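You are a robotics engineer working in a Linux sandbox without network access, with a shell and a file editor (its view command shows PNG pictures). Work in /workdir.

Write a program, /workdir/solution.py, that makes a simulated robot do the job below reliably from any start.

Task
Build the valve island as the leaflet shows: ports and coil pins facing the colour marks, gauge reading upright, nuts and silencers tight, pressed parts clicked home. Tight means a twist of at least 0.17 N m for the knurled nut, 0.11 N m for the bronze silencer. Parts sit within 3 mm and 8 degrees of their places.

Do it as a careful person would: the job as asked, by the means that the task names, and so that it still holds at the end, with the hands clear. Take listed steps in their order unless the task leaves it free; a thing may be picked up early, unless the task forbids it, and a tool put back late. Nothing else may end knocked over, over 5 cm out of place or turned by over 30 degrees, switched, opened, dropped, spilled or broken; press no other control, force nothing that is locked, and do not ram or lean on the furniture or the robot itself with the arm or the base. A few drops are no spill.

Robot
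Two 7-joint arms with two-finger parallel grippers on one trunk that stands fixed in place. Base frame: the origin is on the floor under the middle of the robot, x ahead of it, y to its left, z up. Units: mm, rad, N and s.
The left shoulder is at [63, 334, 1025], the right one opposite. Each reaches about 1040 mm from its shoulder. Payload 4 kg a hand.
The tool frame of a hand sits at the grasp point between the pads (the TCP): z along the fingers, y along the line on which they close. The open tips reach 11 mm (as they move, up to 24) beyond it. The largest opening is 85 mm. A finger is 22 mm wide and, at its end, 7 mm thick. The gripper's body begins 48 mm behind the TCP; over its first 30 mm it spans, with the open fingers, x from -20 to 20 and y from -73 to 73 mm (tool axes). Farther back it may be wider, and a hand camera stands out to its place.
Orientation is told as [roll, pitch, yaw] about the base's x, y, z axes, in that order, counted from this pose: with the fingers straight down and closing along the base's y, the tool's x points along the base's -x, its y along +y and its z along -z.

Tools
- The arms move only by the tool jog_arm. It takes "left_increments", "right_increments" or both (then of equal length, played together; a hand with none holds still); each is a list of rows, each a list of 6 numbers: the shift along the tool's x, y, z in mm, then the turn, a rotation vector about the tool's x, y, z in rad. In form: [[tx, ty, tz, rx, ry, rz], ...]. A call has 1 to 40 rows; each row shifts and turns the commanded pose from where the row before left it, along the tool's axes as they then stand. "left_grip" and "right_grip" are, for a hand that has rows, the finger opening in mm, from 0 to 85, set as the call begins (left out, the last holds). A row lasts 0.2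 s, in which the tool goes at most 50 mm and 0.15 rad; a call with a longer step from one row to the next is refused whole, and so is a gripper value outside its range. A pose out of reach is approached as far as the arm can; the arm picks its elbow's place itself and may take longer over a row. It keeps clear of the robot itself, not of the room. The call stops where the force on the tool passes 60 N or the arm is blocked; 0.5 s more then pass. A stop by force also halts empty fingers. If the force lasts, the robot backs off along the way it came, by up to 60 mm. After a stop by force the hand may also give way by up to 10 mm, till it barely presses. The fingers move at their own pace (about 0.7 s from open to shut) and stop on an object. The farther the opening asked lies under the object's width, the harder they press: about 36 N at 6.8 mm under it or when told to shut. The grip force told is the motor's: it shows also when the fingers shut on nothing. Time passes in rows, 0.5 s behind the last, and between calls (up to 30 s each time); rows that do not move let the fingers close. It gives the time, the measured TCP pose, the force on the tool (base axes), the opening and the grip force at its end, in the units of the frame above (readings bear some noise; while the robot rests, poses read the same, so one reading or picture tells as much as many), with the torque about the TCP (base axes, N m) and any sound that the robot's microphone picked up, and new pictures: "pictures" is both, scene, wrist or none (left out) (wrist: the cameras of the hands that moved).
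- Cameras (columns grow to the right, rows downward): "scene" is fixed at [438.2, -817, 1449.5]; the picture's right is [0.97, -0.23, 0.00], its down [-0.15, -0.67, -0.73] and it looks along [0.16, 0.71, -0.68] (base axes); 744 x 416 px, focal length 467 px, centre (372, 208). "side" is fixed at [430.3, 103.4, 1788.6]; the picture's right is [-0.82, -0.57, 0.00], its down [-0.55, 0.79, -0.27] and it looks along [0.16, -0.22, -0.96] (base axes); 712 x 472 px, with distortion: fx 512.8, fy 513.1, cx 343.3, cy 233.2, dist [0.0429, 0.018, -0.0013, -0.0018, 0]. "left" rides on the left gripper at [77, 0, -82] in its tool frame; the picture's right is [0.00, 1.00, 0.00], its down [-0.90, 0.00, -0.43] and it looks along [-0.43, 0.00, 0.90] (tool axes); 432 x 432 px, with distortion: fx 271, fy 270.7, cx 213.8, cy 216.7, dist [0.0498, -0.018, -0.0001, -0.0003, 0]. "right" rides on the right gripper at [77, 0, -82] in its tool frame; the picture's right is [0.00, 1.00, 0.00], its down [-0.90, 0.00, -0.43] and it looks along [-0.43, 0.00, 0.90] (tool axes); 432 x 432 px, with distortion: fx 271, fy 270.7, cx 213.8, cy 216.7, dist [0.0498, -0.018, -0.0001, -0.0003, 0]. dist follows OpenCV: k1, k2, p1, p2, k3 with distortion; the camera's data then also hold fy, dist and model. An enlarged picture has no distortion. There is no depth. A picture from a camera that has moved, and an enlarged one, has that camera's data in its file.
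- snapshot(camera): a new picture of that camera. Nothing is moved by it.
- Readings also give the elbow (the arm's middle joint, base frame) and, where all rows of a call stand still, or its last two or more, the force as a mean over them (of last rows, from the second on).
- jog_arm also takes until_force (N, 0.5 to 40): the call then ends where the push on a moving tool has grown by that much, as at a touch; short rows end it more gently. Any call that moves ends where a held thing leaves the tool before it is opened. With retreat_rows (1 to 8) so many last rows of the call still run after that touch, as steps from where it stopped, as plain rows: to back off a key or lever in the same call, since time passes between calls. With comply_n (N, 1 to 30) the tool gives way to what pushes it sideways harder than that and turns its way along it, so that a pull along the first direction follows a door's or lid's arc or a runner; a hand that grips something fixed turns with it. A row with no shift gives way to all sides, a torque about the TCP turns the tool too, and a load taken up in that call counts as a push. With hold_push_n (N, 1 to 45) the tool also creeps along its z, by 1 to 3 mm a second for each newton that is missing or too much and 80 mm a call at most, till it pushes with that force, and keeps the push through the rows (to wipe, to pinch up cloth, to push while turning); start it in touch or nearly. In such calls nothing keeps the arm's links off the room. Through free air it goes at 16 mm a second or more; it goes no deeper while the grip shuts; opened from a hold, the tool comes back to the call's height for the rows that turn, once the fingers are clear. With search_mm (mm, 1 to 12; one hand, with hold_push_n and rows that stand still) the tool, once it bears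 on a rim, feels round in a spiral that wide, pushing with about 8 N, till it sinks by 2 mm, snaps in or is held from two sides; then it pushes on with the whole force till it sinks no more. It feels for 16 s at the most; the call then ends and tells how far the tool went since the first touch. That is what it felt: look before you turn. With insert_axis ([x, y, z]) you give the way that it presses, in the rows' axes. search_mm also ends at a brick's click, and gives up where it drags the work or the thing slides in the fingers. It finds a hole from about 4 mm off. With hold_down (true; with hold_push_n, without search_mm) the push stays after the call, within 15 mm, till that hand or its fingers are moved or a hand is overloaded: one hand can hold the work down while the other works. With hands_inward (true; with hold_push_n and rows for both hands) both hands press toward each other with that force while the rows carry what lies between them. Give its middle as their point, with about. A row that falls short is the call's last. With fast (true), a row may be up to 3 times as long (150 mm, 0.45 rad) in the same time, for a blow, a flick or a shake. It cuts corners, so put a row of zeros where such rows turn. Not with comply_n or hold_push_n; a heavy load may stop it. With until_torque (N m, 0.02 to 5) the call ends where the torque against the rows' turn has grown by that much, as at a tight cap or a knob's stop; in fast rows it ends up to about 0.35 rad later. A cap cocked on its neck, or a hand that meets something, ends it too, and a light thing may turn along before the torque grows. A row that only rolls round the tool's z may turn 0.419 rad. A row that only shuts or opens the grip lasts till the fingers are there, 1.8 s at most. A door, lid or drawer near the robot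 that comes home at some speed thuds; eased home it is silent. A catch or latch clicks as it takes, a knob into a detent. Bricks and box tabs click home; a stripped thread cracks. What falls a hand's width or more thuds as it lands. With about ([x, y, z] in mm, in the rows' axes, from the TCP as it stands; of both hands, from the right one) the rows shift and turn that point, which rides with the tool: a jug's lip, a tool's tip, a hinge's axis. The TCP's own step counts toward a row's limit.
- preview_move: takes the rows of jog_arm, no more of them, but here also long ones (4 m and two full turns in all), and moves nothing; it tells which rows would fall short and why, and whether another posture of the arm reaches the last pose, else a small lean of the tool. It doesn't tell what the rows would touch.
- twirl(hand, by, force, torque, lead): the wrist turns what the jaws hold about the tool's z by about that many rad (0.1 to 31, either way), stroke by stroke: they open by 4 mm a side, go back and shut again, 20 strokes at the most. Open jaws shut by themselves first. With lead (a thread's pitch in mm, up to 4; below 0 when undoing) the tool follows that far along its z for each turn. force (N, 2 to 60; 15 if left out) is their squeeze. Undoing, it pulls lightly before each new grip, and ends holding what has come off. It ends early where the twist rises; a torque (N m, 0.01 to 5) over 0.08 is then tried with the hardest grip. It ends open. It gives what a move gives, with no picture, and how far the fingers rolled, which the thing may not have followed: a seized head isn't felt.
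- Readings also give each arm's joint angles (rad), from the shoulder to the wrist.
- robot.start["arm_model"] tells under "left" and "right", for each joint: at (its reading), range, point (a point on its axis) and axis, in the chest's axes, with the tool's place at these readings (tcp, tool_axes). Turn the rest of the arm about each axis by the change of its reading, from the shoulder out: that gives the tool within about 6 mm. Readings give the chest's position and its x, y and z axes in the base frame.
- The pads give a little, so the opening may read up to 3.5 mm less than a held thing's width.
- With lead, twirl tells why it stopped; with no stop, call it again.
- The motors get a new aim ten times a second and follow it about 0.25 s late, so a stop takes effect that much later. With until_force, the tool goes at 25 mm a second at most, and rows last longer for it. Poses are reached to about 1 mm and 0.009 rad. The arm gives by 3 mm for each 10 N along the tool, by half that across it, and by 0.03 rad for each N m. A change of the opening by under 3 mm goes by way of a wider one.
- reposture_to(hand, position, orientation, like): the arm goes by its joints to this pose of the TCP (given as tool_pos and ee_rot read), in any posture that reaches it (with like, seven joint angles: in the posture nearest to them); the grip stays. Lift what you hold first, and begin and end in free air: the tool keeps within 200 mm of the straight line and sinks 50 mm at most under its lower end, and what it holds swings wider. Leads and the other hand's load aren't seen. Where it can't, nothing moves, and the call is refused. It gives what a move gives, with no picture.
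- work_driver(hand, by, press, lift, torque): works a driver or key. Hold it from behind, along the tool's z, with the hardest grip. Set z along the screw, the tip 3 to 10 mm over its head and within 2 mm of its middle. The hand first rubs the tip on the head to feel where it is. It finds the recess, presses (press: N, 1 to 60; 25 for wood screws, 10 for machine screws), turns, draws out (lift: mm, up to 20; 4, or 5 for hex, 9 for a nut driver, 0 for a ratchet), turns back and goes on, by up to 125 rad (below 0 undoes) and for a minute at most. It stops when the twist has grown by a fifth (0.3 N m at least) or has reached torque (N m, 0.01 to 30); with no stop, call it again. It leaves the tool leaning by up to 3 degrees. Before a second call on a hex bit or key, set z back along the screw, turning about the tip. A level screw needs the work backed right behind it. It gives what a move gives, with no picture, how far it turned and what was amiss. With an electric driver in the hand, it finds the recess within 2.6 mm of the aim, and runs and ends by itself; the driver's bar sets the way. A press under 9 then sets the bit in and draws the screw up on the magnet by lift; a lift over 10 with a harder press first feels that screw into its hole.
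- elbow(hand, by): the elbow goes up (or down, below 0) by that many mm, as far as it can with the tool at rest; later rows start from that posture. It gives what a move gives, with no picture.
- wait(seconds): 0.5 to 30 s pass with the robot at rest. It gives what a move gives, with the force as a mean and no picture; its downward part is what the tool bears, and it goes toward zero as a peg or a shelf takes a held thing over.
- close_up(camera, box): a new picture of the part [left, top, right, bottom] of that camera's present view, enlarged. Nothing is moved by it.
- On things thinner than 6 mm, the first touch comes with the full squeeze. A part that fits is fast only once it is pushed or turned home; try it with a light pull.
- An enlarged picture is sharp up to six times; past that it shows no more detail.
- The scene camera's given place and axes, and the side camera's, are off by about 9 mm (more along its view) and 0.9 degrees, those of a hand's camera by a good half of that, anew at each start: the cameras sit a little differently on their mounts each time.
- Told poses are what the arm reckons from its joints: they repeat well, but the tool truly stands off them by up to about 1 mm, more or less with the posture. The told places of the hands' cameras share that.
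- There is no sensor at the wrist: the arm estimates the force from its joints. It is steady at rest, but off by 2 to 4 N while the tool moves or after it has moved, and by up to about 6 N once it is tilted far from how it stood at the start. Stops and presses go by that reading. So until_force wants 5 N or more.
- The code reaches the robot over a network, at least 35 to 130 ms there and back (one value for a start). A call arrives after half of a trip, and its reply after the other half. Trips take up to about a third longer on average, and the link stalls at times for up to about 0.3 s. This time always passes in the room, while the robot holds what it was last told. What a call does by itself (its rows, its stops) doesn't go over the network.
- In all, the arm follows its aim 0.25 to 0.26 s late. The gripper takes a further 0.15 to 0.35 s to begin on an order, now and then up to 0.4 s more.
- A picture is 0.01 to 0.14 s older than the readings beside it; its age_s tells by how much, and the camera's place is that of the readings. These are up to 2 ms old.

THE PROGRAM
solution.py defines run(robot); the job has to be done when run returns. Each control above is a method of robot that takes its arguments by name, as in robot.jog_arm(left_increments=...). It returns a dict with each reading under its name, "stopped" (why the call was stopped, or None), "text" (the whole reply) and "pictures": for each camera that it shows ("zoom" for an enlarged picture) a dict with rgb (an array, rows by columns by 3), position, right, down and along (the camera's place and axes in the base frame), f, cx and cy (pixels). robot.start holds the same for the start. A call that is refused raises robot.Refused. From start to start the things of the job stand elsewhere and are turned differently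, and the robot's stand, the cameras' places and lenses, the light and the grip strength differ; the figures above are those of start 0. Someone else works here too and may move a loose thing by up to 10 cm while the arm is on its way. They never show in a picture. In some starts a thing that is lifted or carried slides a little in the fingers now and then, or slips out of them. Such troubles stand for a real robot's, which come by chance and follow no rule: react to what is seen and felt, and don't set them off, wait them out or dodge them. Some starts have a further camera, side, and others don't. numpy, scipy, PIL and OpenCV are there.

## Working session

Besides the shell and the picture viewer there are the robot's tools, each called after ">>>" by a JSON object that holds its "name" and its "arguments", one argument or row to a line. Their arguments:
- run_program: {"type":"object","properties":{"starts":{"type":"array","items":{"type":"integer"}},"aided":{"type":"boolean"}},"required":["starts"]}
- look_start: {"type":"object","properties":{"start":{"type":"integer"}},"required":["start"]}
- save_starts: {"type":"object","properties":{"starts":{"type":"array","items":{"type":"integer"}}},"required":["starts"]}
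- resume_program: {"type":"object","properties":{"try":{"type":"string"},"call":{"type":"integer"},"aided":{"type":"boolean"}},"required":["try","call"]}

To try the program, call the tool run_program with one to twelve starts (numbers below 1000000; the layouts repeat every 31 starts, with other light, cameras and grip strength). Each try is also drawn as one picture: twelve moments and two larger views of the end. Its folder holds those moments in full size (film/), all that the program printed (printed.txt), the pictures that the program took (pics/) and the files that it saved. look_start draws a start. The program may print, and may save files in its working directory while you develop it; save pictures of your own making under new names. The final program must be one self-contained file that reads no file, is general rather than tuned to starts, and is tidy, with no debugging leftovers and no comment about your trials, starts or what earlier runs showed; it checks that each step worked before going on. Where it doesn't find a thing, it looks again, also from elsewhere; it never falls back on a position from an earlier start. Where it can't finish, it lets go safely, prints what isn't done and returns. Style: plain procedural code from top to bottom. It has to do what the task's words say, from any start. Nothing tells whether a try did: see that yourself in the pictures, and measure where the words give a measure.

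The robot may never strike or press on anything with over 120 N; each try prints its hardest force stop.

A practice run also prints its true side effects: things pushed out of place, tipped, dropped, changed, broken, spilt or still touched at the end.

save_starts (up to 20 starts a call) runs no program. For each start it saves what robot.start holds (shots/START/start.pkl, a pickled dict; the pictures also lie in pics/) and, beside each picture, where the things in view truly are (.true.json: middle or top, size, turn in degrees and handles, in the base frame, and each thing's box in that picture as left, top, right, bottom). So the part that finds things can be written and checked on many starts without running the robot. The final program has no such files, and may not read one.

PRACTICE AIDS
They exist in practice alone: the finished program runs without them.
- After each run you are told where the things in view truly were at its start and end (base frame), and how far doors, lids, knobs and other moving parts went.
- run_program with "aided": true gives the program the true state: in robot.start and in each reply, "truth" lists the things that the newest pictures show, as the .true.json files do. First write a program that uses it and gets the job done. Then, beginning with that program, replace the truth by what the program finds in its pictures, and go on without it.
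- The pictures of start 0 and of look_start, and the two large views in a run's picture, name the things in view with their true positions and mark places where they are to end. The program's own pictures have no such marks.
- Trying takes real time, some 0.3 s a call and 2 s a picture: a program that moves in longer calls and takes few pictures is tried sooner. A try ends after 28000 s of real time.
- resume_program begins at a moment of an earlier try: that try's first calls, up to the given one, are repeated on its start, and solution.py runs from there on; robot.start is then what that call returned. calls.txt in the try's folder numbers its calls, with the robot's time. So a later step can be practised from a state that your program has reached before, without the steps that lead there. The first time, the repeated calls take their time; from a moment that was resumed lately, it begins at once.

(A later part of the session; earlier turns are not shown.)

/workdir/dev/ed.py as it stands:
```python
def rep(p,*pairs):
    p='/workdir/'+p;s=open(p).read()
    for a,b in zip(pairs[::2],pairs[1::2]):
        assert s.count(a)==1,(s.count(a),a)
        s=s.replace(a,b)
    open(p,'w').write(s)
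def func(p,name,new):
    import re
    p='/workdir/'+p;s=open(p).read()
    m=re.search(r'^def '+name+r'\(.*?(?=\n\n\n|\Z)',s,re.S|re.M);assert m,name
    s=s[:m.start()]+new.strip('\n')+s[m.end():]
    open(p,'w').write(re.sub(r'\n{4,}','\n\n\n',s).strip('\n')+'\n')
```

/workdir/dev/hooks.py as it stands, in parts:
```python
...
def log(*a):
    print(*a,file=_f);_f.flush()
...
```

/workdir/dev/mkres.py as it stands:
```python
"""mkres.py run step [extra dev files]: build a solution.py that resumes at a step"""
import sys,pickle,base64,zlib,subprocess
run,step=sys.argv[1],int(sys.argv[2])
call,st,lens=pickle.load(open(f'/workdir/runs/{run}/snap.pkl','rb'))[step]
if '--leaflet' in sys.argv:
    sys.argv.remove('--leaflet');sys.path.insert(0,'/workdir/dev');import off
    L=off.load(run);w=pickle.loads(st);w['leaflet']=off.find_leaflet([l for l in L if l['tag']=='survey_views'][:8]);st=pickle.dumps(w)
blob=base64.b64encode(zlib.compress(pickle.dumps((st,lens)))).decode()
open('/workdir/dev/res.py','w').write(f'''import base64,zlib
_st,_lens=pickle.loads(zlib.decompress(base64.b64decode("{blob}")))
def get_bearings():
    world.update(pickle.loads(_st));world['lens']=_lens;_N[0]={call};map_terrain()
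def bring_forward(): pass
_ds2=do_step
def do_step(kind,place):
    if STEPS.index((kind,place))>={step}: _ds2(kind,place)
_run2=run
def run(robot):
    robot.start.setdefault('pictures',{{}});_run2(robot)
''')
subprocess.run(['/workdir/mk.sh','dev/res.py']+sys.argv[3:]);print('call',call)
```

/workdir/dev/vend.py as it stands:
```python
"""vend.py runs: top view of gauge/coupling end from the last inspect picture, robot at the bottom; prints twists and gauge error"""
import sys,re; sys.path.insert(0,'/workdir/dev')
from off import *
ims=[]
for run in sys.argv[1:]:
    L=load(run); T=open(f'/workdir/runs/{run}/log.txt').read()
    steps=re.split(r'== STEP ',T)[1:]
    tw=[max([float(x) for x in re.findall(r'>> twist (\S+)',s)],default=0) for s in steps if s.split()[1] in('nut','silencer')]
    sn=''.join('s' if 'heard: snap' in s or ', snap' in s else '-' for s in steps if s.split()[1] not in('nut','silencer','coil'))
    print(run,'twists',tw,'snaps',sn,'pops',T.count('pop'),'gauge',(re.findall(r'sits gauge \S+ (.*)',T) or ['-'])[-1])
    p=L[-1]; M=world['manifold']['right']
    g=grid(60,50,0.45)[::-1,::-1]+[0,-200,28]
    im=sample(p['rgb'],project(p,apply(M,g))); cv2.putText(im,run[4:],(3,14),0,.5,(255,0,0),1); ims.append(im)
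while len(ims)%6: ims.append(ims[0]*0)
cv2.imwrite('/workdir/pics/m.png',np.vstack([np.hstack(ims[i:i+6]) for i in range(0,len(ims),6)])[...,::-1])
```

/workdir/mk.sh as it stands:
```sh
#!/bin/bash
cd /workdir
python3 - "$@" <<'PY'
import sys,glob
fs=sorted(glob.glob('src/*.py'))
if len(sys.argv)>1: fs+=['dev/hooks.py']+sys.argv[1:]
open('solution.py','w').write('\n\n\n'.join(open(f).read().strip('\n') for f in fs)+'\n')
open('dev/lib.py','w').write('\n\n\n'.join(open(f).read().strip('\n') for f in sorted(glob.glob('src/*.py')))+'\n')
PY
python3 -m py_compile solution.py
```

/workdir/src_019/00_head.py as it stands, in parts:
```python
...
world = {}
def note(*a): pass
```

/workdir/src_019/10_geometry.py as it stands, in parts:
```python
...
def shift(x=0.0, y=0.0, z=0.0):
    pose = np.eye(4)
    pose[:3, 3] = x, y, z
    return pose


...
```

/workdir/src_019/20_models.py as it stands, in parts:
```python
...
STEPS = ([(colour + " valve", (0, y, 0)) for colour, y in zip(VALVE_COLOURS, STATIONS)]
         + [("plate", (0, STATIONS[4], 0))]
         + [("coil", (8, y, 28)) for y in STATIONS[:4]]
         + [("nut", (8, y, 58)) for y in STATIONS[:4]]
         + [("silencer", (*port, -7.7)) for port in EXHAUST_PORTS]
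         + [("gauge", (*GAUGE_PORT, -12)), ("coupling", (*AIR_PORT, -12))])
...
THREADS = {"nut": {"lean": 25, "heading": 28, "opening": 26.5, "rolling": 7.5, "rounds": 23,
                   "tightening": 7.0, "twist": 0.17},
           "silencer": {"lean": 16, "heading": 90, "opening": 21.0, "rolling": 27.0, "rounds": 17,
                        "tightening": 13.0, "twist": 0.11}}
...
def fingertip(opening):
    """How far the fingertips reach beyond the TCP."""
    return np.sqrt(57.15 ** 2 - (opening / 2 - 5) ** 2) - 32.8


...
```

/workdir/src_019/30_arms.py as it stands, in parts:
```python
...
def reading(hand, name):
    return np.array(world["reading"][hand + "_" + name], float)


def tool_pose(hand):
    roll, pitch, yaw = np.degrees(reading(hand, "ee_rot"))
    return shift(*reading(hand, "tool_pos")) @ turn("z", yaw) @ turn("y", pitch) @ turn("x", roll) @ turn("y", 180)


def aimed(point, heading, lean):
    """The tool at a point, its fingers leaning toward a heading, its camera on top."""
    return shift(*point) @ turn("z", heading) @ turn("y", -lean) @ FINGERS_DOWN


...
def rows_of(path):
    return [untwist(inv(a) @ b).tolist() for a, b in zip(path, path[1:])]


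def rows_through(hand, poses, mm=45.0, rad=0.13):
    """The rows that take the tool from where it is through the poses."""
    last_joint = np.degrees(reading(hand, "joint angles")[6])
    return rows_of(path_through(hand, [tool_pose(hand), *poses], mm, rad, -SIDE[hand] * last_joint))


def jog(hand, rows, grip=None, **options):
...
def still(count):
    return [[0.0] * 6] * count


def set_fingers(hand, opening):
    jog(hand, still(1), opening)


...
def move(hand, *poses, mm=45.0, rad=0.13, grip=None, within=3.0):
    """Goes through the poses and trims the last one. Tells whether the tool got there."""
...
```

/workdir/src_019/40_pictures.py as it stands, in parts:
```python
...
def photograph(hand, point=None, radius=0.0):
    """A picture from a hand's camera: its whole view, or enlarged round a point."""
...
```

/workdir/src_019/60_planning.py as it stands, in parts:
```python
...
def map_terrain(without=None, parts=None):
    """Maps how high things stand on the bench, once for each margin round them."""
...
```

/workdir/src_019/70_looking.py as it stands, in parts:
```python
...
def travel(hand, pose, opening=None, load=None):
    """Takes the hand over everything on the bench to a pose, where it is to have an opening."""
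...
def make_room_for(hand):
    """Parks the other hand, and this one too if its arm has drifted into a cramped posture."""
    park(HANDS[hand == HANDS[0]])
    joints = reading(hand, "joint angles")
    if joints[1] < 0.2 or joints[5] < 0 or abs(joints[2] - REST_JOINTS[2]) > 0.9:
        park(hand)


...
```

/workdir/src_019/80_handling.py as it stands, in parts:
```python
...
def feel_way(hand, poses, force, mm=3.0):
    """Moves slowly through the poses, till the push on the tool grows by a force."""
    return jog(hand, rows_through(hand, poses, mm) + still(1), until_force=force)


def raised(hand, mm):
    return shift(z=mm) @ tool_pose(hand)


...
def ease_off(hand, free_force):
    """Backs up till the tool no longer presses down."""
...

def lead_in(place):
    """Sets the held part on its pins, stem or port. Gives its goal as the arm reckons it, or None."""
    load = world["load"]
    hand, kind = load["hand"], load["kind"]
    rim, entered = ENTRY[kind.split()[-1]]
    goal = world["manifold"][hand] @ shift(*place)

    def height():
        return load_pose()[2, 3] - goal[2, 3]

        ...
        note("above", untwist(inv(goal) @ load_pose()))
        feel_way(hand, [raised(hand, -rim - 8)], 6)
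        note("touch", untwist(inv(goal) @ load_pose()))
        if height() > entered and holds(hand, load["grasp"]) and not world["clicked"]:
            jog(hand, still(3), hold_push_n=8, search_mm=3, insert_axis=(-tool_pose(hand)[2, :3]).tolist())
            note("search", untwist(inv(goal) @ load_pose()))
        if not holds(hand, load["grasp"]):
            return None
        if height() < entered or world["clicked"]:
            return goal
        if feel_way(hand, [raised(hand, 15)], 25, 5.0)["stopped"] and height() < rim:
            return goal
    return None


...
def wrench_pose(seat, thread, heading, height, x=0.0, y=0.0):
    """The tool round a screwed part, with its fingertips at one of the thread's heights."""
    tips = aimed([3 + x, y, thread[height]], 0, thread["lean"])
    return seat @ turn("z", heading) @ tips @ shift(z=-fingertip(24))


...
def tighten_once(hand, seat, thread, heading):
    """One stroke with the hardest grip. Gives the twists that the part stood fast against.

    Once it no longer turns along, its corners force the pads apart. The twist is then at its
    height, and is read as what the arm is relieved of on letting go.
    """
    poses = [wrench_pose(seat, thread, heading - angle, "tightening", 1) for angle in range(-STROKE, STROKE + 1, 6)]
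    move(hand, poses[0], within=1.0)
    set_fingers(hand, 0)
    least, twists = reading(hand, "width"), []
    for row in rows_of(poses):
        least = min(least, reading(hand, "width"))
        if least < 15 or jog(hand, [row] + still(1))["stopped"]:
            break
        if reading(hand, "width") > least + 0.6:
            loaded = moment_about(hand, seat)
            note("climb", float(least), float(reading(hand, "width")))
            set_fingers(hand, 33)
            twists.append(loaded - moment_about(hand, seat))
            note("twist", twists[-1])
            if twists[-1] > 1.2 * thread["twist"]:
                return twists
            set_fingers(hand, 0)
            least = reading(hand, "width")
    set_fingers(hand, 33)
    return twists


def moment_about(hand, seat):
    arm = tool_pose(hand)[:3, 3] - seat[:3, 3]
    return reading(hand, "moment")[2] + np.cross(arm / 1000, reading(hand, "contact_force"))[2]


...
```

```bash
cd /workdir && cat > /tmp/e5.py <<'E'
import sys; sys.path.insert(0,'/workdir/dev')
from ed import *
H='src/80_handling.py'
rep(H,'''        if height() < entered or world["clicked"]:
            return goal
        if feel_way(hand, [raised(hand, 15)], 25, 5.0)["stopped"] and height() < rim:
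            return goal
''','''        if height() < entered or world["clicked"] or is_caught(hand):
            return goal
''','''def lead_in(place):''','''def is_caught(hand):
    """Whether the held part stays where it is under a light pull."""
    ease_off(hand, world["load"]["free force"])
    before = tool_pose(hand)[2, 3]
    jog(hand, rows_through(hand, [raised(hand, 9)], 3.0) + still(1))
    risen = tool_pose(hand)[2, 3] - before
    note("pull", risen, reading(hand, "contact_force")[2] - world["load"]["free force"])
    if risen < 2:
        jog(hand, rows_through(hand, [raised(hand, -7)], 3.0) + still(1))
    return risen < 2


def lead_in(place):''')
E
python3 /tmp/e5.py; cat > dev/xt.py <<'E'
def do_step(kind,place):
    if STEPS.index((kind,place))!=12: return
    th=THREADS['nut']; hand='right'; seat=world['manifold'][hand]@shift(8,0,58)
    def yaw():
        photograph(hand); T=TRUTH[0]; T=T['things'] if isinstance(T,dict) else T
        return [t['yaw'] for t in T if 'nut' in t['name'] and norm(np.subtract(t['centre'][:2],seat[:2,3]))<8]
    def go(h):
        make_room_for(hand); map_terrain(); ready=wrench_pose(seat,th,h,'tightening')
        return travel(hand,shift(z=35)@ready,33) and move(hand,ready,mm=20)
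    def strong():
        move(hand,raised(hand,40)); T=seat@aimed([0,0,15],40,0)@shift(z=-fingertip(10))
        print(' reach',travel(hand,shift(z=12)@T,10)); feel_way(hand,[shift(z=-3)@T],6)
        r=jog(hand,still(12)+[[0,0,0,0,0,0.05]]*14+still(1),hold_push_n=40); print(' F',r['right_contact_force'],'M',r['right_moment'])
        move(hand,raised(hand,50),within=25); go(20)
    def sweep(a,b,step):
        move(hand,wrench_pose(seat,th,a,'tightening',1),within=1.0); out=[]
        for h in range(a,b,step):
            set_fingers(hand,0); w0=reading(hand,'width'); jog(hand,rows_of([wrench_pose(seat,th,x,'tightening',1) for x in (h,h+step)])+still(1))
            w=reading(hand,'width'); m=moment_about(hand,seat); set_fingers(hand,33); out.append(f"{h+step}:w{w0}>{w},T{m-moment_about(hand,seat):.2f},y{yaw()}")
        print(' '.join(out))
    go(20); print('as left',yaw()); strong(); print('after strong',yaw())
    sweep(-10,38,4); sweep(50,-14,-4)
    print('again',tighten_once(hand,seat,th,20),yaw()); strong(); print('after strong',yaw())
    raise RuntimeError('dev stop')
E
python3 dev/mkres.py 019_start19 12 dev/xt.py
```

```text
call 483
```

>>> {"name": "resume_program", "arguments": {
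  "try": "runs/019_start19",
  "call": 483,
  "aided": true
}}

```text
start 19: the program ran to its end; ended at 974 s after 149 calls; force stops 0; side effects: none; picture: runs/020_start19/film.png
truly, at the start (base frame, mm): solenoid coil middle [720.0, 236.0, 755.0], turned -176.0 degrees; solenoid coil middle [540.0, -88.0, 755.0], turned 123.0 degrees; solenoid coil middle [658.0, 173.0, 755.0], turned -9.0 degrees; solenoid coil middle [494.0, 170.0, 755.0], turned -91.0 degrees; red valve middle [582.0, 212.0, 775.0], turned -141.0 degrees; knurled nut middle [463.0, -328.0, 747.0], turned -7.0 degrees; yellow valve middle [768.0, 313.0, 775.0], turned 72.0 degrees; knurled nut middle [467.0, -108.0, 747.0], turned -141.0 degrees; green valve middle [663.0, 368.0, 775.0], turned -14.0 degrees; knurled nut middle [581.0, -294.0, 747.0], turned -139.0 degrees; blue valve middle [584.0, 118.0, 775.0], turned 40.0 degrees; knurled nut middle [675.0, -505.0, 747.0], turned -29.0 degrees; blanking plate middle [587.0, -535.0, 748.0], turned -16.0 degrees; bronze silencer middle [485.0, -431.0, 762.0], turned -66.0 degrees; bronze silencer middle [568.0, -369.0, 750.0], turned -92.0 degrees; air coupling middle [527.0, -229.0, 766.0], turned 32.0 degrees
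truly, at the end (base frame, mm): solenoid coil middle [669.0, 28.0, 819.0], turned -91.0 degrees; solenoid coil middle [669.0, -26.0, 819.0], turned -91.0 degrees; solenoid coil middle [669.0, -80.0, 819.0], turned -90.0 degrees; solenoid coil middle [670.0, 82.0, 819.0], turned -91.0 degrees; red valve middle [664.0, 82.0, 811.0], turned -90.0 degrees; knurled nut middle [463.0, -328.0, 747.0], turned -7.0 degrees; yellow valve middle [664.0, 28.0, 811.0], turned -90.0 degrees; knurled nut middle [676.0, 82.0, 842.0], turned -107.0 degrees; green valve middle [664.0, -26.0, 811.0], turned -90.0 degrees; knurled nut middle [676.0, 28.0, 842.0], turned -161.0 degrees; blue valve middle [664.0, -80.0, 811.0], turned -90.0 degrees; knurled nut middle [676.0, -26.0, 842.0], turned -10.0 degrees; blanking plate middle [668.0, -134.0, 784.0], turned -90.0 degrees; bronze silencer middle [485.0, -431.0, 762.0], turned -66.0 degrees; bronze silencer middle [568.0, -369.0, 750.0], turned -92.0 degrees; air coupling middle [527.0, -229.0, 766.0], turned 32.0 degrees
as left [-9.0]
 reach True
 F [-0.8, -4.5, 38.2] M [-0.57, 0.42, 0.32]
after strong [-9.0]
-6:w24.7>24.7,T-0.23,y[-9.0] -2:w24.7>24.7,T-0.01,y[-9.0] 2:w24.7>24.4,T-0.09,y[-9.0] 6:w24.4>23.9,T-0.02,y[-9.0] 10:w23.9>23.7,T0.07,y[-9.0] 14:w23.7>23.1,T-0.03,y[-9.0] 18:w23.1>23.1,T-0.43,y[-7.0] 22:w23.1>23.1,T-0.15,y[-3.0] 26:w23.1>23.1,T-0.09,y[1.0] 30:w23.1>23.1,T-0.18,y[5.0] 34:w23.1>23.1,T0.00,y[10.0] 38:w23.1>23.1,T-0.03,y[14.0]
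46:w24.7>24.7,T0.06,y[10.0] 42:w24.4>24.4,T0.04,y[10.0] 38:w24.4>23.9,T-0.05,y[11.0] 34:w23.7>23.1,T0.07,y[10.0] 30:w23.1>23.1,T0.09,y[6.0] 26:w23.1>23.1,T0.14,y[2.0] 22:w23.1>23.1,T0.15,y[-1.0] 18:w23.1>23.1,T0.26,y[-4.0] 14:w23.1>23.1,T0.44,y[-6.0] 10:w23.1>23.7,T0.33,y[-8.0] 6:w23.7>23.9,T0.30,y[-8.0] 2:w23.9>24.4,T0.32,y[-8.0] -2:w24.4>24.7,T0.25,y[-9.0] -6:w24.7>24.7,T0.20,y[-9.0] -10:w24.7>24.7,T0.17,y[-9.0] -14:w24.7>24.7,T0.15,y[-9.0]
again [np.float64(0.19097574753507007), np.float64(0.29211391684335186)] [-10.0]
 reach True
 F [-3.2, -5.2, 40.0] M [-0.51, 0.29, 0.29]
after strong [-10.0]
Not done: dev stop; a nut is not fitted; a silencer is not fitted; a silencer is not fitted; a gauge is not fitted; a coupling is not fitted.
t 974 real 1221 cpu 5 ['#491 stopped in row 3 (right hand): the held thing left']
```

```bash
cd /workdir
cat > dev/drops.py <<'E'
import re,sys,glob,numpy as np
for f in sorted(sum([glob.glob(f'/workdir/runs/{p}*/log.txt') for p in sys.argv[1:]],[])):
    T=open(f).read().split('\n')
    for i,l in enumerate(T):
        if 'left the tool' in l:
            xyz=lambda l:np.array(eval(re.search(r' t \S+ (\[.*?\])',l).group(1)))
            before=[x for x in T[:i] if x.startswith('>> LEG')][-1]; kind=re.search(r'LEG (.*?) (left|right)',before).group(1)
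            after=[x for x in T[i:] if x.startswith('>> LEG '+kind)][:1]
            print(f.split('/')[3][2:],kind,'w'+re.search(r' w(\d+)',before).group(1),'from',xyz(T[i-1]).round().astype(int),'at',xyz(l).round().astype(int),re.search(r"': (\d+)",l).group(1),re.search(r'row \d+',l).group(0),'thud'*l.count('thud'),'->',[re.sub(r'\.\d*','',re.search(r'\[.*tilt\d+',x).group(0)) for x in after])
E
python3 dev/drops.py 016 019 | tr -s ' '
```

```text
6_start31 nut w24 from [595 97 769] at [648 89 886] 17 row 9 -> ['[ 575 -221 740 ] tilt0']
6_start35 nut w24 from [ 731 -492 769] at [ 719 -247 895] 17 row 11 thudthud -> ['[ 860 -427 740 ] tilt0']
9_start17 coil w22 from [470 -64 773] at [499 -31 868] 19 row 7 -> ['[642 190 740 ] tilt0']
9_start17 silencer w20 from [ 492 -240 786] at [ 620 -168 841] 8 row 7 -> ['[ 621 -243 740 ] tilt0']
9_start18 yellow valve w30 from [526 327 770] at [561 249 858] 19 row 8 -> ['[594 324 755 ] tilt90']
9_start19 yellow valve w9 from [755 310 801] at [749 289 930] 36 row 7 -> ['[738 330 740 ] tilt0']
9_start19 silencer w20 from [ 644 -210 811] at [ 648 -231 840] 3 row 3 -> ['[ 641 -188 773] tilt0']
9_start19 silencer w20 from [ 635 -205 837] at [ 633 -214 840] 2 row 2 -> ['[ 641 -188 773] tilt0']
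9_start21 silencer w20 from [ 649 -109 812] at [ 658 -128 849] 3 row 3 -> ['[642 -87 773] tilt0']
9_start22 coil w22 from [ 532 -187 774] at [ 546 -168 866] 30 row 7 -> ['[615 251 740 ] tilt0']
9_start25 blue valve w30 from [518 231 769] at [531 186 899] 27 row 8 -> ['[531 261 755 ] tilt90']
9_start25 coil w22 from [610 317 774] at [606 197 900] 14 row 8 -> ['[515 1 740 ] tilt0']
```

```bash
cd /workdir && python3 - <<'E'
import sys; sys.path.insert(0,'/workdir/dev')
from ed import *
rep('src/80_handling.py','> least + 0.6:','> least + 0.55:')
E
./mk.sh dev/none.py
```

```text
(no output)
```

>>> {"name": "run_program", "arguments": {
  "starts": [62,63,66,67,68,69,70,71,73,74,75,76]
}}

```text
start 62: the program ran to its end; ended at 1026 s after 622 calls; force stops 0; side effects: none; picture: runs/021_start62/film.png
truly, at the start (base frame, mm): solenoid coil middle [629.0, -87.0, 755.0], turned 36.0 degrees; solenoid coil middle [588.0, 8.0, 755.0], turned -8.0 degrees; solenoid coil middle [705.0, -51.0, 755.0], turned 1.0 degrees; solenoid coil middle [608.0, -329.0, 755.0], turned 146.0 degrees; red valve middle [551.0, 256.0, 775.0], turned 1.0 degrees; knurled nut middle [599.0, 90.0, 747.0], turned -144.0 degrees; yellow valve middle [757.0, 208.0, 775.0], turned -78.0 degrees; knurled nut middle [827.0, -303.0, 747.0], turned 104.0 degrees; green valve middle [657.0, 256.0, 775.0], turned -27.0 degrees; knurled nut middle [577.0, -220.0, 747.0], turned -6.0 degrees; blue valve middle [864.0, 210.0, 775.0], turned -128.0 degrees; knurled nut middle [688.0, -126.0, 747.0], turned -78.0 degrees; blanking plate middle [573.0, -452.0, 748.0], turned 67.0 degrees; bronze silencer middle [664.0, -446.0, 762.0], turned 87.0 degrees; bronze silencer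 middle [526.0, -331.0, 762.0], turned 21.0 degrees; air coupling middle [572.0, -139.0, 766.0], turned -69.0 degrees
truly, at the end (base frame, mm): solenoid coil middle [769.0, 28.0, 819.0], turned -91.0 degrees; solenoid coil middle [770.0, 82.0, 819.0], turned -91.0 degrees; solenoid coil middle [769.0, -79.0, 819.0], turned -90.0 degrees; solenoid coil middle [769.0, -26.0, 819.0], turned -90.0 degrees; red valve middle [764.0, 82.0, 811.0], turned -90.0 degrees; knurled nut middle [776.0, 82.0, 842.0], turned -102.0 degrees; yellow valve middle [764.0, 28.0, 811.0], turned -90.0 degrees; knurled nut middle [776.0, -80.0, 842.0], turned 67.0 degrees; green valve middle [764.0, -26.0, 811.0], turned -90.0 degrees; knurled nut middle [776.0, 28.0, 842.0], turned 26.0 degrees; blue valve middle [764.0, -80.0, 811.0], turned -90.0 degrees; knurled nut middle [776.0, -26.0, 842.0], turned -74.0 degrees; blanking plate middle [768.0, -134.0, 784.0], turned 90.0 degrees; bronze silencer middle [742.0, -188.0, 790.0], turned 117.0 degrees; bronze silencer middle [794.0, -188.0, 790.0], turned 11.0 degrees; air coupling middle [739.0, -246.0, 791.0], turned -101.0 degrees
The valve island is built.
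t 1026 real 1278 cpu 108 ['8coilx2']

start 63: the program ran to its end; ended at 1022 s after 640 calls; force stops 0; side effects: none; picture: runs/021_start63/film.png
truly, at the start (base frame, mm): solenoid coil middle [612.0, 37.0, 755.0], turned -98.0 degrees; solenoid coil middle [659.0, -50.0, 755.0], turned -115.0 degrees; solenoid coil middle [645.0, -239.0, 755.0], turned 14.0 degrees; solenoid coil middle [634.0, 170.0, 755.0], turned 115.0 degrees; red valve middle [654.0, 239.0, 775.0], turned -42.0 degrees; knurled nut middle [683.0, -152.0, 747.0], turned 47.0 degrees; yellow valve middle [835.0, 236.0, 775.0], turned -69.0 degrees; knurled nut middle [558.0, -21.0, 747.0], turned -153.0 degrees; green valve middle [759.0, 365.0, 775.0], turned 33.0 degrees; knurled nut middle [681.0, 64.0, 747.0], turned -117.0 degrees; blue valve middle [539.0, 131.0, 775.0], turned 18.0 degrees; knurled nut middle [572.0, -266.0, 747.0], turned 166.0 degrees; blanking plate middle [616.0, -123.0, 748.0], turned -150.0 degrees; bronze silencer middle [654.0, -307.0, 762.0], turned 94.0 degrees; bronze silencer middle [622.0, -433.0, 762.0], turned -142.0 degrees; air coupling middle [733.0, -300.0, 766.0], turned -55.0 degrees
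truly, at the end (base frame, mm): solenoid coil middle [770.0, 29.0, 819.0], turned -90.0 degrees; solenoid coil middle [770.0, 83.0, 819.0], turned -90.0 degrees; solenoid coil middle [770.0, -26.0, 819.0], turned -90.0 degrees; solenoid coil middle [769.0, -80.0, 819.0], turned -91.0 degrees; red valve middle [764.0, 82.0, 811.0], turned -90.0 degrees; knurled nut middle [776.0, -26.0, 842.0], turned 17.0 degrees; yellow valve middle [764.0, 28.0, 811.0], turned -90.0 degrees; knurled nut middle [776.0, 82.0, 842.0], turned -97.0 degrees; green valve middle [764.0, -26.0, 811.0], turned -90.0 degrees; knurled nut middle [776.0, 28.0, 842.0], turned -88.0 degrees; blue valve middle [764.0, -80.0, 811.0], turned -90.0 degrees; knurled nut middle [776.0, -80.0, 842.0], turned 96.0 degrees; blanking plate middle [768.0, -134.0, 784.0], turned 90.0 degrees; bronze silencer middle [794.0, -188.0, 790.0], turned 94.0 degrees; bronze silencer middle [742.0, -188.0, 790.0], turned -122.0 degrees; air coupling middle [739.0, -246.0, 790.0], turned -105.0 degrees
The valve island is built.
t 1022 real 1302 cpu 134 ['8coilx2']

start 66: the program ran to its end; ended at 1063 s after 625 calls; force stops 0; side effects: none; picture: runs/021_start66/film.png
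truly, at the start (base frame, mm): solenoid coil middle [902.0, 262.0, 755.0], turned 163.0 degrees; solenoid coil middle [507.0, 272.0, 755.0], turned 100.0 degrees; solenoid coil middle [581.0, -261.0, 755.0], turned -106.0 degrees; solenoid coil middle [721.0, 222.0, 755.0], turned -140.0 degrees; red valve middle [555.0, 72.0, 775.0], turned 48.0 degrees; knurled nut middle [596.0, -85.0, 747.0], turned 9.0 degrees; yellow valve middle [566.0, 182.0, 775.0], turned 59.0 degrees; knurled nut middle [493.0, -332.0, 747.0], turned -75.0 degrees; green valve middle [609.0, 361.0, 775.0], turned 78.0 degrees; knurled nut middle [861.0, -426.0, 747.0], turned -63.0 degrees; blue valve middle [649.0, 63.0, 775.0], turned 3.0 degrees; knurled nut middle [737.0, -488.0, 747.0], turned -98.0 degrees; blanking plate middle [651.0, -454.0, 748.0], turned 172.0 degrees; bronze silencer middle [564.0, -394.0, 762.0], turned -65.0 degrees; bronze silencer middle [710.0, -239.0, 762.0], turned -110.0 degrees; air coupling middle [530.0, -92.0, 766.0], turned 17.0 degrees
truly, at the end (base frame, mm): solenoid coil middle [719.0, -30.0, 819.0], turned -91.0 degrees; solenoid coil middle [719.0, 78.0, 819.0], turned -90.0 degrees; solenoid coil middle [719.0, 25.0, 819.0], turned -91.0 degrees; solenoid coil middle [720.0, 132.0, 819.0], turned -90.0 degrees; red valve middle [714.0, 132.0, 811.0], turned -90.0 degrees; knurled nut middle [726.0, 132.0, 842.0], turned 61.0 degrees; yellow valve middle [714.0, 78.0, 811.0], turned -90.0 degrees; knurled nut middle [726.0, 78.0, 842.0], turned -93.0 degrees; green valve middle [714.0, 24.0, 811.0], turned -90.0 degrees; knurled nut middle [726.0, -30.0, 842.0], turned -22.0 degrees; blue valve middle [714.0, -30.0, 811.0], turned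 -90.0 degrees; knurled nut middle [726.0, 24.0, 842.0], turned -89.0 degrees; blanking plate middle [718.0, -84.0, 784.0], turned 89.0 degrees; bronze silencer middle [744.0, -138.0, 790.0], turned -65.0 degrees; bronze silencer middle [692.0, -138.0, 790.0], turned -130.0 degrees; air coupling middle [688.0, -196.0, 790.0], turned -13.0 degrees
The valve island is built.
t 1062 real 1312 cpu 120 ['8coilx2']

start 67: the program ran to its end; ended at 574 s after 330 calls; force stops 0; side effects: vm coil1 on the floor; picture: runs/021_start67/film.png
truly, at the start (base frame, mm): solenoid coil middle [566.0, 29.0, 755.0], turned 86.0 degrees; solenoid coil middle [747.0, 216.0, 755.0], turned 129.0 degrees; solenoid coil middle [598.0, 273.0, 755.0], turned 16.0 degrees; solenoid coil middle [624.0, 78.0, 755.0], turned 169.0 degrees; red valve middle [666.0, 384.0, 775.0], turned -27.0 degrees; knurled nut middle [641.0, -107.0, 747.0], turned 65.0 degrees; yellow valve middle [534.0, 423.0, 775.0], turned -88.0 degrees; knurled nut middle [553.0, -192.0, 747.0], turned 174.0 degrees; green valve middle [534.0, 237.0, 775.0], turned 157.0 degrees; knurled nut middle [538.0, -86.0, 747.0], turned 141.0 degrees; blue valve middle [634.0, 198.0, 775.0], turned -158.0 degrees; knurled nut middle [894.0, -287.0, 747.0], turned -116.0 degrees; blanking plate middle [521.0, -284.0, 748.0], turned 3.0 degrees; bronze silencer middle [624.0, -313.0, 762.0], turned 98.0 degrees; bronze silencer middle [785.0, -86.0, 762.0], turned -173.0 degrees; air coupling middle [617.0, -243.0, 766.0], turned 24.0 degrees
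truly, at the end (base frame, mm): solenoid coil middle [719.0, 132.0, 819.0], turned -90.0 degrees; solenoid coil middle [339.0, 155.0, 15.0], turned 99.0 degrees; solenoid coil middle [719.0, 24.0, 819.0], turned -90.0 degrees; solenoid coil middle [720.0, 78.0, 819.0], turned -89.0 degrees; red valve middle [714.0, 132.0, 811.0], turned -90.0 degrees; knurled nut middle [641.0, -107.0, 747.0], turned 65.0 degrees; yellow valve middle [714.0, 78.0, 811.0], turned -90.0 degrees; knurled nut middle [553.0, -192.0, 747.0], turned 174.0 degrees; green valve middle [714.0, 24.0, 811.0], turned -90.0 degrees; knurled nut middle [538.0, -86.0, 747.0], turned 141.0 degrees; blue valve middle [714.0, -30.0, 811.0], turned -90.0 degrees; knurled nut middle [894.0, -287.0, 747.0], turned -116.0 degrees; blanking plate middle [718.0, -84.0, 784.0], turned -90.0 degrees; bronze silencer middle [624.0, -313.0, 762.0], turned 98.0 degrees; bronze silencer middle [785.0, -86.0, 762.0], turned -173.0 degrees; air coupling middle [617.0, -243.0, 766.0], turned 24.0 degrees
Not done: no loose coil was found; a coil is not fitted; a nut is not fitted; a nut is not fitted; a nut is not fitted; a nut is not fitted; a silencer is not fitted; a silencer is not fitted; a gauge is not fitted; a coupling is not fitted.
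t 574 real 772 cpu 119 ['#211 stopped in row 9 (left hand): the held thing left ', '#241 stopped in row 7 (right hand): the held thing left', '#273 stopped in row 25 (left hand): the held thing left']

start 68: the program ran to its end; ended at 1317 s after 812 calls; force stops 0; side effects: none; picture: runs/021_start68/film.png
truly, at the start (base frame, mm): solenoid coil middle [626.0, -12.0, 755.0], turned -111.0 degrees; solenoid coil middle [509.0, 71.0, 755.0], turned 153.0 degrees; solenoid coil middle [544.0, -131.0, 755.0], turned -137.0 degrees; solenoid coil middle [645.0, -156.0, 755.0], turned 64.0 degrees; red valve middle [774.0, 243.0, 775.0], turned 145.0 degrees; knurled nut middle [574.0, 114.0, 747.0], turned -105.0 degrees; yellow valve middle [573.0, 414.0, 775.0], turned -170.0 degrees; knurled nut middle [577.0, -238.0, 747.0], turned 28.0 degrees; green valve middle [835.0, 400.0, 775.0], turned 69.0 degrees; knurled nut middle [786.0, -190.0, 747.0], turned -167.0 degrees; blue valve middle [627.0, 314.0, 775.0], turned 20.0 degrees; knurled nut middle [539.0, -288.0, 747.0], turned 157.0 degrees; blanking plate middle [555.0, -360.0, 748.0], turned -108.0 degrees; bronze silencer middle [628.0, -257.0, 762.0], turned -113.0 degrees; bronze silencer middle [644.0, -331.0, 762.0], turned 0.0 degrees; air coupling middle [643.0, 55.0, 766.0], turned 165.0 degrees
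truly, at the end (base frame, mm): solenoid coil middle [720.0, 132.0, 819.0], turned -90.0 degrees; solenoid coil middle [719.0, 78.0, 819.0], turned -90.0 degrees; solenoid coil middle [719.0, 24.0, 819.0], turned -92.0 degrees; solenoid coil middle [719.0, -30.0, 819.0], turned -91.0 degrees; red valve middle [714.0, 132.0, 811.0], turned -91.0 degrees; knurled nut middle [726.0, 132.0, 842.0], turned -70.0 degrees; yellow valve middle [714.0, 78.0, 811.0], turned -90.0 degrees; knurled nut middle [725.0, 24.0, 842.0], turned -62.0 degrees; green valve middle [714.0, 24.0, 811.0], turned -90.0 degrees; knurled nut middle [726.0, 78.0, 842.0], turned -47.0 degrees; blue valve middle [714.0, -30.0, 811.0], turned -90.0 degrees; knurled nut middle [726.0, -30.0, 842.0], turned 146.0 degrees; blanking plate middle [718.0, -84.0, 784.0], turned -90.0 degrees; bronze silencer middle [692.0, -138.0, 790.0], turned -83.0 degrees; bronze silencer middle [744.0, -138.0, 790.0], turned 0.0 degrees; air coupling middle [688.0, -196.0, 790.0], turned -165.0 degrees
Not done: a nut did not stand the twist asked for.
t 1317 real 1642 cpu 168 ['#96 stopped in row 9 (left hand): the held thing left ', '2green valvex2', '#330 stopped in row 8 (left hand): the held thing left ', '10nutx4', '15gaugex2']

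start 69: the program ran to its end; ended at 1045 s after 641 calls; force stops 0; side effects: none; picture: runs/021_start69/film.png
truly, at the start (base frame, mm): solenoid coil middle [505.0, -105.0, 755.0], turned 141.0 degrees; solenoid coil middle [605.0, 73.0, 755.0], turned -90.0 degrees; solenoid coil middle [513.0, -202.0, 755.0], turned -173.0 degrees; solenoid coil middle [572.0, 220.0, 755.0], turned 34.0 degrees; red valve middle [630.0, 338.0, 775.0], turned 26.0 degrees; knurled nut middle [535.0, 54.0, 747.0], turned -163.0 degrees; yellow valve middle [622.0, 154.0, 775.0], turned 72.0 degrees; knurled nut middle [613.0, -295.0, 747.0], turned 100.0 degrees; green valve middle [750.0, 260.0, 775.0], turned -16.0 degrees; knurled nut middle [631.0, -89.0, 747.0], turned 140.0 degrees; blue valve middle [589.0, 1.0, 775.0], turned -98.0 degrees; knurled nut middle [621.0, -192.0, 747.0], turned 98.0 degrees; blanking plate middle [537.0, -519.0, 748.0], turned 32.0 degrees; bronze silencer middle [593.0, -148.0, 762.0], turned -53.0 degrees; bronze silencer middle [749.0, -530.0, 762.0], turned -158.0 degrees; air coupling middle [910.0, -274.0, 766.0], turned -84.0 degrees
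truly, at the end (base frame, mm): solenoid coil middle [720.0, 82.0, 819.0], turned -91.0 degrees; solenoid coil middle [719.0, 28.0, 819.0], turned -90.0 degrees; solenoid coil middle [719.0, -26.0, 819.0], turned -90.0 degrees; solenoid coil middle [719.0, -80.0, 819.0], turned -91.0 degrees; red valve middle [714.0, 82.0, 811.0], turned -90.0 degrees; knurled nut middle [726.0, 82.0, 842.0], turned -113.0 degrees; yellow valve middle [714.0, 28.0, 811.0], turned -90.0 degrees; knurled nut middle [726.0, -80.0, 842.0], turned 87.0 degrees; green valve middle [714.0, -26.0, 811.0], turned -90.0 degrees; knurled nut middle [726.0, 28.0, 842.0], turned 149.0 degrees; blue valve middle [714.0, -80.0, 811.0], turned -90.0 degrees; knurled nut middle [726.0, -26.0, 842.0], turned 87.0 degrees; blanking plate middle [718.0, -134.0, 784.0], turned 90.0 degrees; bronze silencer middle [692.0, -188.0, 790.0], turned 20.0 degrees; bronze silencer middle [744.0, -188.0, 790.0], turned -108.0 degrees; air coupling middle [689.0, -245.0, 790.0], turned -64.0 degrees
The valve island is built.
t 1045 real 1355 cpu 142 ['#501 stopped in row 7 (right hand): the held thing left', '13silencerx2']

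start 70: the program ran to its end; ended at 899 s after 502 calls; force stops 0; side effects: vm nut3 on the floor; picture: runs/021_start70/film.png
truly, at the start (base frame, mm): solenoid coil middle [510.0, 254.0, 755.0], turned 151.0 degrees; solenoid coil middle [656.0, 341.0, 755.0], turned -95.0 degrees; solenoid coil middle [599.0, -70.0, 755.0], turned -129.0 degrees; solenoid coil middle [578.0, -128.0, 755.0], turned -14.0 degrees; red valve middle [617.0, -9.0, 775.0], turned 108.0 degrees; knurled nut middle [572.0, -349.0, 747.0], turned 91.0 degrees; yellow valve middle [657.0, 229.0, 775.0], turned -1.0 degrees; knurled nut middle [505.0, -329.0, 747.0], turned 119.0 degrees; green valve middle [787.0, 180.0, 775.0], turned 163.0 degrees; knurled nut middle [672.0, -562.0, 747.0], turned 163.0 degrees; blue valve middle [557.0, 69.0, 775.0], turned 36.0 degrees; knurled nut middle [625.0, -149.0, 747.0], turned 87.0 degrees; blanking plate middle [792.0, -559.0, 748.0], turned -148.0 degrees; bronze silencer middle [847.0, -473.0, 762.0], turned 153.0 degrees; bronze silencer middle [740.0, -299.0, 751.0], turned 14.0 degrees; air coupling middle [608.0, -200.0, 751.0], turned -100.0 degrees
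truly, at the end (base frame, mm): solenoid coil middle [720.0, -80.0, 819.0], turned -89.0 degrees; solenoid coil middle [720.0, 28.0, 819.0], turned -90.0 degrees; solenoid coil middle [720.0, 82.0, 819.0], turned -90.0 degrees; solenoid coil middle [720.0, -26.0, 819.0], turned -90.0 degrees; red valve middle [714.0, 82.0, 811.0], turned -90.0 degrees; knurled nut middle [726.0, 28.0, 842.0], turned 79.0 degrees; yellow valve middle [714.0, 28.0, 811.0], turned -90.0 degrees; knurled nut middle [726.0, 82.0, 842.0], turned 107.0 degrees; green valve middle [714.0, -26.0, 811.0], turned -89.0 degrees; knurled nut middle [726.0, -26.0, 842.0], turned -5.0 degrees; blue valve middle [714.0, -80.0, 811.0], turned -90.0 degrees; knurled nut middle [604.0, 1318.0, 7.0], turned -125.0 degrees; blanking plate middle [718.0, -134.0, 784.0], turned -90.0 degrees; bronze silencer middle [847.0, -473.0, 762.0], turned 153.0 degrees; bronze silencer middle [740.0, -299.0, 751.0], turned 14.0 degrees; air coupling middle [608.0, -200.0, 751.0], turned -100.0 degrees
Not done: no loose nut was found; a nut is not fitted; a silencer is not fitted; a silencer is not fitted; a gauge is not fitted; a coupling is not fitted.
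t 899 real 1182 cpu 188 ['#235 stopped in row 9 (left hand): the held thing left ', '9nutx2', '#309 stopped in row 7 (right hand): the held thing left', '10nutx2']

start 71: the program ran to its end; ended at 1041 s after 589 calls; force stops 0; side effects: none; picture: runs/021_start71/film.png
truly, at the start (base frame, mm): solenoid coil middle [487.0, 54.0, 755.0], turned -73.0 degrees; solenoid coil middle [436.0, 307.0, 755.0], turned 13.0 degrees; solenoid coil middle [515.0, -128.0, 755.0], turned 73.0 degrees; solenoid coil middle [400.0, 95.0, 755.0], turned 71.0 degrees; red valve middle [708.0, 407.0, 775.0], turned 45.0 degrees; knurled nut middle [471.0, 230.0, 747.0], turned -174.0 degrees; yellow valve middle [674.0, 282.0, 775.0], turned 11.0 degrees; knurled nut middle [476.0, -336.0, 747.0], turned 122.0 degrees; green valve middle [543.0, 270.0, 775.0], turned -46.0 degrees; knurled nut middle [688.0, -178.0, 747.0], turned -171.0 degrees; blue valve middle [523.0, 161.0, 775.0], turned -20.0 degrees; knurled nut middle [486.0, 1.0, 747.0], turned 156.0 degrees; blanking plate middle [415.0, -79.0, 748.0], turned -108.0 degrees; bronze silencer middle [541.0, -432.0, 762.0], turned 32.0 degrees; bronze silencer middle [488.0, -81.0, 762.0], turned -13.0 degrees; air coupling middle [543.0, -194.0, 766.0], turned -141.0 degrees
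truly, at the end (base frame, mm): solenoid coil middle [620.0, 132.0, 819.0], turned -91.0 degrees; solenoid coil middle [620.0, -30.0, 819.0], turned -90.0 degrees; solenoid coil middle [620.0, 24.0, 819.0], turned -91.0 degrees; solenoid coil middle [620.0, 78.0, 819.0], turned -90.0 degrees; red valve middle [614.0, 132.0, 811.0], turned -90.0 degrees; knurled nut middle [626.0, 78.0, 842.0], turned 158.0 degrees; yellow valve middle [614.0, 78.0, 811.0], turned -90.0 degrees; knurled nut middle [626.0, 24.0, 842.0], turned 117.0 degrees; green valve middle [614.0, 24.0, 811.0], turned -89.0 degrees; knurled nut middle [626.0, -30.0, 842.0], turned 151.0 degrees; blue valve middle [614.0, -30.0, 811.0], turned -90.0 degrees; knurled nut middle [626.0, 132.0, 842.0], turned -172.0 degrees; blanking plate middle [618.0, -84.0, 784.0], turned 90.0 degrees; bronze silencer middle [644.0, -138.0, 790.0], turned 72.0 degrees; bronze silencer middle [592.0, -138.0, 790.0], turned -3.0 degrees; air coupling middle [589.0, -195.0, 790.0], turned -101.0 degrees
The valve island is built.
t 1041 real 1304 cpu 148 []

start 73: the program ran to its end; ended at 1061 s after 594 calls; force stops 0; side effects: none; picture: runs/021_start73/film.png
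truly, at the start (base frame, mm): solenoid coil middle [583.0, 86.0, 755.0], turned 58.0 degrees; solenoid coil middle [608.0, 157.0, 755.0], turned -62.0 degrees; solenoid coil middle [462.0, 174.0, 755.0], turned 171.0 degrees; solenoid coil middle [668.0, 167.0, 755.0], turned 42.0 degrees; red valve middle [535.0, 270.0, 775.0], turned -104.0 degrees; knurled nut middle [557.0, -324.0, 747.0], turned 165.0 degrees; yellow valve middle [723.0, 308.0, 775.0], turned -127.0 degrees; knurled nut middle [570.0, -271.0, 747.0], turned -10.0 degrees; green valve middle [756.0, 230.0, 775.0], turned 89.0 degrees; knurled nut middle [698.0, -527.0, 747.0], turned -18.0 degrees; blue valve middle [501.0, 353.0, 775.0], turned 162.0 degrees; knurled nut middle [787.0, -502.0, 747.0], turned 116.0 degrees; blanking plate middle [481.0, -110.0, 748.0], turned -139.0 degrees; bronze silencer middle [455.0, -178.0, 762.0], turned 123.0 degrees; bronze silencer middle [454.0, -334.0, 762.0], turned 99.0 degrees; air coupling middle [694.0, -322.0, 766.0], turned 150.0 degrees
truly, at the end (base frame, mm): solenoid coil middle [669.0, -26.0, 819.0], turned -91.0 degrees; solenoid coil middle [669.0, 27.0, 819.0], turned -90.0 degrees; solenoid coil middle [669.0, 82.0, 819.0], turned -90.0 degrees; solenoid coil middle [669.0, -80.0, 819.0], turned -90.0 degrees; red valve middle [664.0, 82.0, 811.0], turned -90.0 degrees; knurled nut middle [676.0, -26.0, 842.0], turned 154.0 degrees; yellow valve middle [664.0, 28.0, 811.0], turned -90.0 degrees; knurled nut middle [676.0, 82.0, 842.0], turned -17.0 degrees; green valve middle [664.0, -26.0, 811.0], turned -90.0 degrees; knurled nut middle [676.0, 28.0, 842.0], turned 9.0 degrees; blue valve middle [664.0, -80.0, 811.0],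 turned -90.0 degrees; knurled nut middle [676.0, -80.0, 842.0], turned 166.0 degrees; blanking plate middle [668.0, -134.0, 784.0], turned 90.0 degrees; bronze silencer middle [694.0, -188.0, 790.0], turned 114.0 degrees; bronze silencer middle [642.0, -188.0, 790.0], turned 160.0 degrees; air coupling middle [639.0, -245.0, 791.0], turned 159.0 degrees
The valve island is built.
t 1061 real 1368 cpu 172 ['2green valvex2', '8coilx3', '#492 stopped in row 9 (right hand): the held thing left', '14silencerx2']

start 74: the program ran to its end; ended at 1151 s after 720 calls; force stops 0; side effects: none; picture: runs/021_start74/film.png
truly, at the start (base frame, mm): solenoid coil middle [628.0, 386.0, 755.0], turned -38.0 degrees; solenoid coil middle [579.0, -133.0, 755.0], turned 97.0 degrees; solenoid coil middle [638.0, 36.0, 755.0], turned 86.0 degrees; solenoid coil middle [581.0, -13.0, 755.0], turned 5.0 degrees; red valve middle [575.0, 257.0, 775.0], turned -27.0 degrees; knurled nut middle [704.0, 105.0, 747.0], turned 116.0 degrees; yellow valve middle [894.0, 380.0, 775.0], turned -52.0 degrees; knurled nut middle [644.0, -49.0, 747.0], turned -58.0 degrees; green valve middle [751.0, 323.0, 775.0], turned -112.0 degrees; knurled nut middle [538.0, -78.0, 747.0], turned -146.0 degrees; blue valve middle [720.0, 245.0, 775.0], turned 101.0 degrees; knurled nut middle [631.0, -145.0, 747.0], turned -64.0 degrees; blanking plate middle [556.0, -294.0, 748.0], turned 135.0 degrees; bronze silencer middle [659.0, -97.0, 762.0], turned -47.0 degrees; bronze silencer middle [581.0, -226.0, 762.0], turned -55.0 degrees; air coupling middle [701.0, -195.0, 766.0], turned 63.0 degrees
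truly, at the end (base frame, mm): solenoid coil middle [770.0, 132.0, 819.0], turned -90.0 degrees; solenoid coil middle [769.0, 24.0, 819.0], turned -91.0 degrees; solenoid coil middle [770.0, -30.0, 819.0], turned -91.0 degrees; solenoid coil middle [769.0, 79.0, 819.0], turned -91.0 degrees; red valve middle [764.0, 132.0, 811.0], turned -90.0 degrees; knurled nut middle [776.0, -30.0, 842.0], turned 76.0 degrees; yellow valve middle [764.0, 78.0, 811.0], turned -90.0 degrees; knurled nut middle [776.0, 132.0, 842.0], turned -22.0 degrees; green valve middle [764.0, 24.0, 811.0], turned -90.0 degrees; knurled nut middle [776.0, 78.0, 842.0], turned -91.0 degrees; blue valve middle [764.0, -30.0, 811.0], turned -90.0 degrees; knurled nut middle [776.0, 24.0, 842.0], turned -98.0 degrees; blanking plate middle [768.0, -84.0, 784.0], turned 90.0 degrees; bronze silencer middle [794.0, -138.0, 790.0], turned -55.0 degrees; bronze silencer middle [742.0, -138.0, 790.0], turned 1.0 degrees; air coupling middle [739.0, -196.0, 790.0], turned 73.0 degrees
The valve island is built.
t 1151 real 1475 cpu 153 ['3blue valvex2', '7coilx2', '8coilx2', '#570 stopped in row 8 (right hand): the held thing left', '13silencerx2', '14silencerx2']

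start 75: the program ran to its end; ended at 1141 s after 632 calls; force stops 0; side effects: none; picture: runs/021_start75/film.png
truly, at the start (base frame, mm): solenoid coil middle [655.0, 249.0, 755.0], turned 85.0 degrees; solenoid coil middle [575.0, -235.0, 755.0], turned -153.0 degrees; solenoid coil middle [637.0, 139.0, 755.0], turned -174.0 degrees; solenoid coil middle [585.0, -443.0, 755.0], turned -104.0 degrees; red valve middle [744.0, 167.0, 775.0], turned 92.0 degrees; knurled nut middle [555.0, -90.0, 747.0], turned 57.0 degrees; yellow valve middle [789.0, 260.0, 775.0], turned 138.0 degrees; knurled nut middle [534.0, -368.0, 747.0], turned -31.0 degrees; green valve middle [598.0, 381.0, 775.0], turned 22.0 degrees; knurled nut middle [599.0, -37.0, 747.0], turned -149.0 degrees; blue valve middle [521.0, 34.0, 775.0], turned -156.0 degrees; knurled nut middle [654.0, -81.0, 747.0], turned 60.0 degrees; blanking plate middle [894.0, -416.0, 748.0], turned -25.0 degrees; bronze silencer middle [789.0, -330.0, 762.0], turned -15.0 degrees; bronze silencer middle [534.0, -436.0, 762.0], turned -90.0 degrees; air coupling middle [654.0, -263.0, 766.0], turned 162.0 degrees
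truly, at the end (base frame, mm): solenoid coil middle [719.0, -81.0, 819.0], turned -90.0 degrees; solenoid coil middle [719.0, -26.0, 819.0], turned -90.0 degrees; solenoid coil middle [720.0, 82.0, 819.0], turned -90.0 degrees; solenoid coil middle [720.0, 28.0, 819.0], turned -90.0 degrees; red valve middle [714.0, 82.0, 811.0], turned -90.0 degrees; knurled nut middle [726.0, 82.0, 842.0], turned 108.0 degrees; yellow valve middle [714.0, 28.0, 811.0], turned -90.0 degrees; knurled nut middle [726.0, -26.0, 842.0], turned -30.0 degrees; green valve middle [714.0, -26.0, 811.0], turned -90.0 degrees; knurled nut middle [726.0, 28.0, 842.0], turned -118.0 degrees; blue valve middle [714.0, -80.0, 811.0], turned -90.0 degrees; knurled nut middle [726.0, -80.0, 842.0], turned 110.0 degrees; blanking plate middle [718.0, -134.0, 784.0], turned 90.0 degrees; bronze silencer middle [692.0, -188.0, 790.0], turned 25.0 degrees; bronze silencer middle [744.0, -188.0, 790.0], turned -70.0 degrees; air coupling middle [689.0, -246.0, 790.0], turned -168.0 degrees
The valve island is built.
t 1141 real 1453 cpu 172 ['0red valvex2', '1yellow valvex2', '8coilx2']

start 76: the program ran to its end; ended at 1199 s after 653 calls; force stops 0; side effects: none; picture: runs/021_start76/film.png
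truly, at the start (base frame, mm): solenoid coil middle [628.0, 56.0, 755.0], turned 78.0 degrees; solenoid coil middle [532.0, -360.0, 755.0], turned 0.0 degrees; solenoid coil middle [584.0, -296.0, 755.0], turned 180.0 degrees; solenoid coil middle [499.0, 58.0, 755.0], turned -166.0 degrees; red valve middle [603.0, 131.0, 775.0], turned 75.0 degrees; knurled nut middle [544.0, -309.0, 747.0], turned 4.0 degrees; yellow valve middle [596.0, 248.0, 775.0], turned -67.0 degrees; knurled nut middle [556.0, -545.0, 747.0], turned 149.0 degrees; green valve middle [772.0, 324.0, 775.0], turned 131.0 degrees; knurled nut middle [582.0, -48.0, 747.0], turned -95.0 degrees; blue valve middle [807.0, 163.0, 775.0], turned -77.0 degrees; knurled nut middle [554.0, -446.0, 747.0], turned 80.0 degrees; blanking plate middle [638.0, -394.0, 748.0], turned -58.0 degrees; bronze silencer middle [640.0, -203.0, 762.0], turned -24.0 degrees; bronze silencer middle [609.0, -553.0, 762.0], turned -93.0 degrees; air coupling middle [890.0, -380.0, 751.0], turned -85.0 degrees
truly, at the end (base frame, mm): solenoid coil middle [720.0, -130.0, 819.0], turned -91.0 degrees; solenoid coil middle [719.0, -22.0, 819.0], turned -90.0 degrees; solenoid coil middle [720.0, -76.0, 819.0], turned -90.0 degrees; solenoid coil middle [719.0, 32.0, 819.0], turned -90.0 degrees; red valve middle [714.0, 32.0, 811.0], turned -90.0 degrees; knurled nut middle [726.0, -130.0, 842.0], turned 11.0 degrees; yellow valve middle [714.0, -22.0, 811.0], turned -90.0 degrees; knurled nut middle [726.0, -22.0, 842.0], turned 166.0 degrees; green valve middle [714.0, -76.0, 811.0], turned -90.0 degrees; knurled nut middle [726.0, 32.0, 842.0], turned -61.0 degrees; blue valve middle [714.0, -130.0, 811.0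], turned -90.0 degrees; knurled nut middle [726.0, -76.0, 842.0], turned 86.0 degrees; blanking plate middle [718.0, -184.0, 784.0], turned -90.0 degrees; bronze silencer middle [692.0, -238.0, 790.0], turned 6.0 degrees; bronze silencer middle [744.0, -238.0, 790.0], turned -53.0 degrees; air coupling middle [688.0, -296.0, 790.0], turned 122.0 degrees
The valve island is built.
t 1199 real 1524 cpu 210 ['#76 stopped in row 9 (left hand): the held thing left ', '1yellow valvex3', '2green valvex2', '8coilx2', '10nutx2', '16couplingx2']
```

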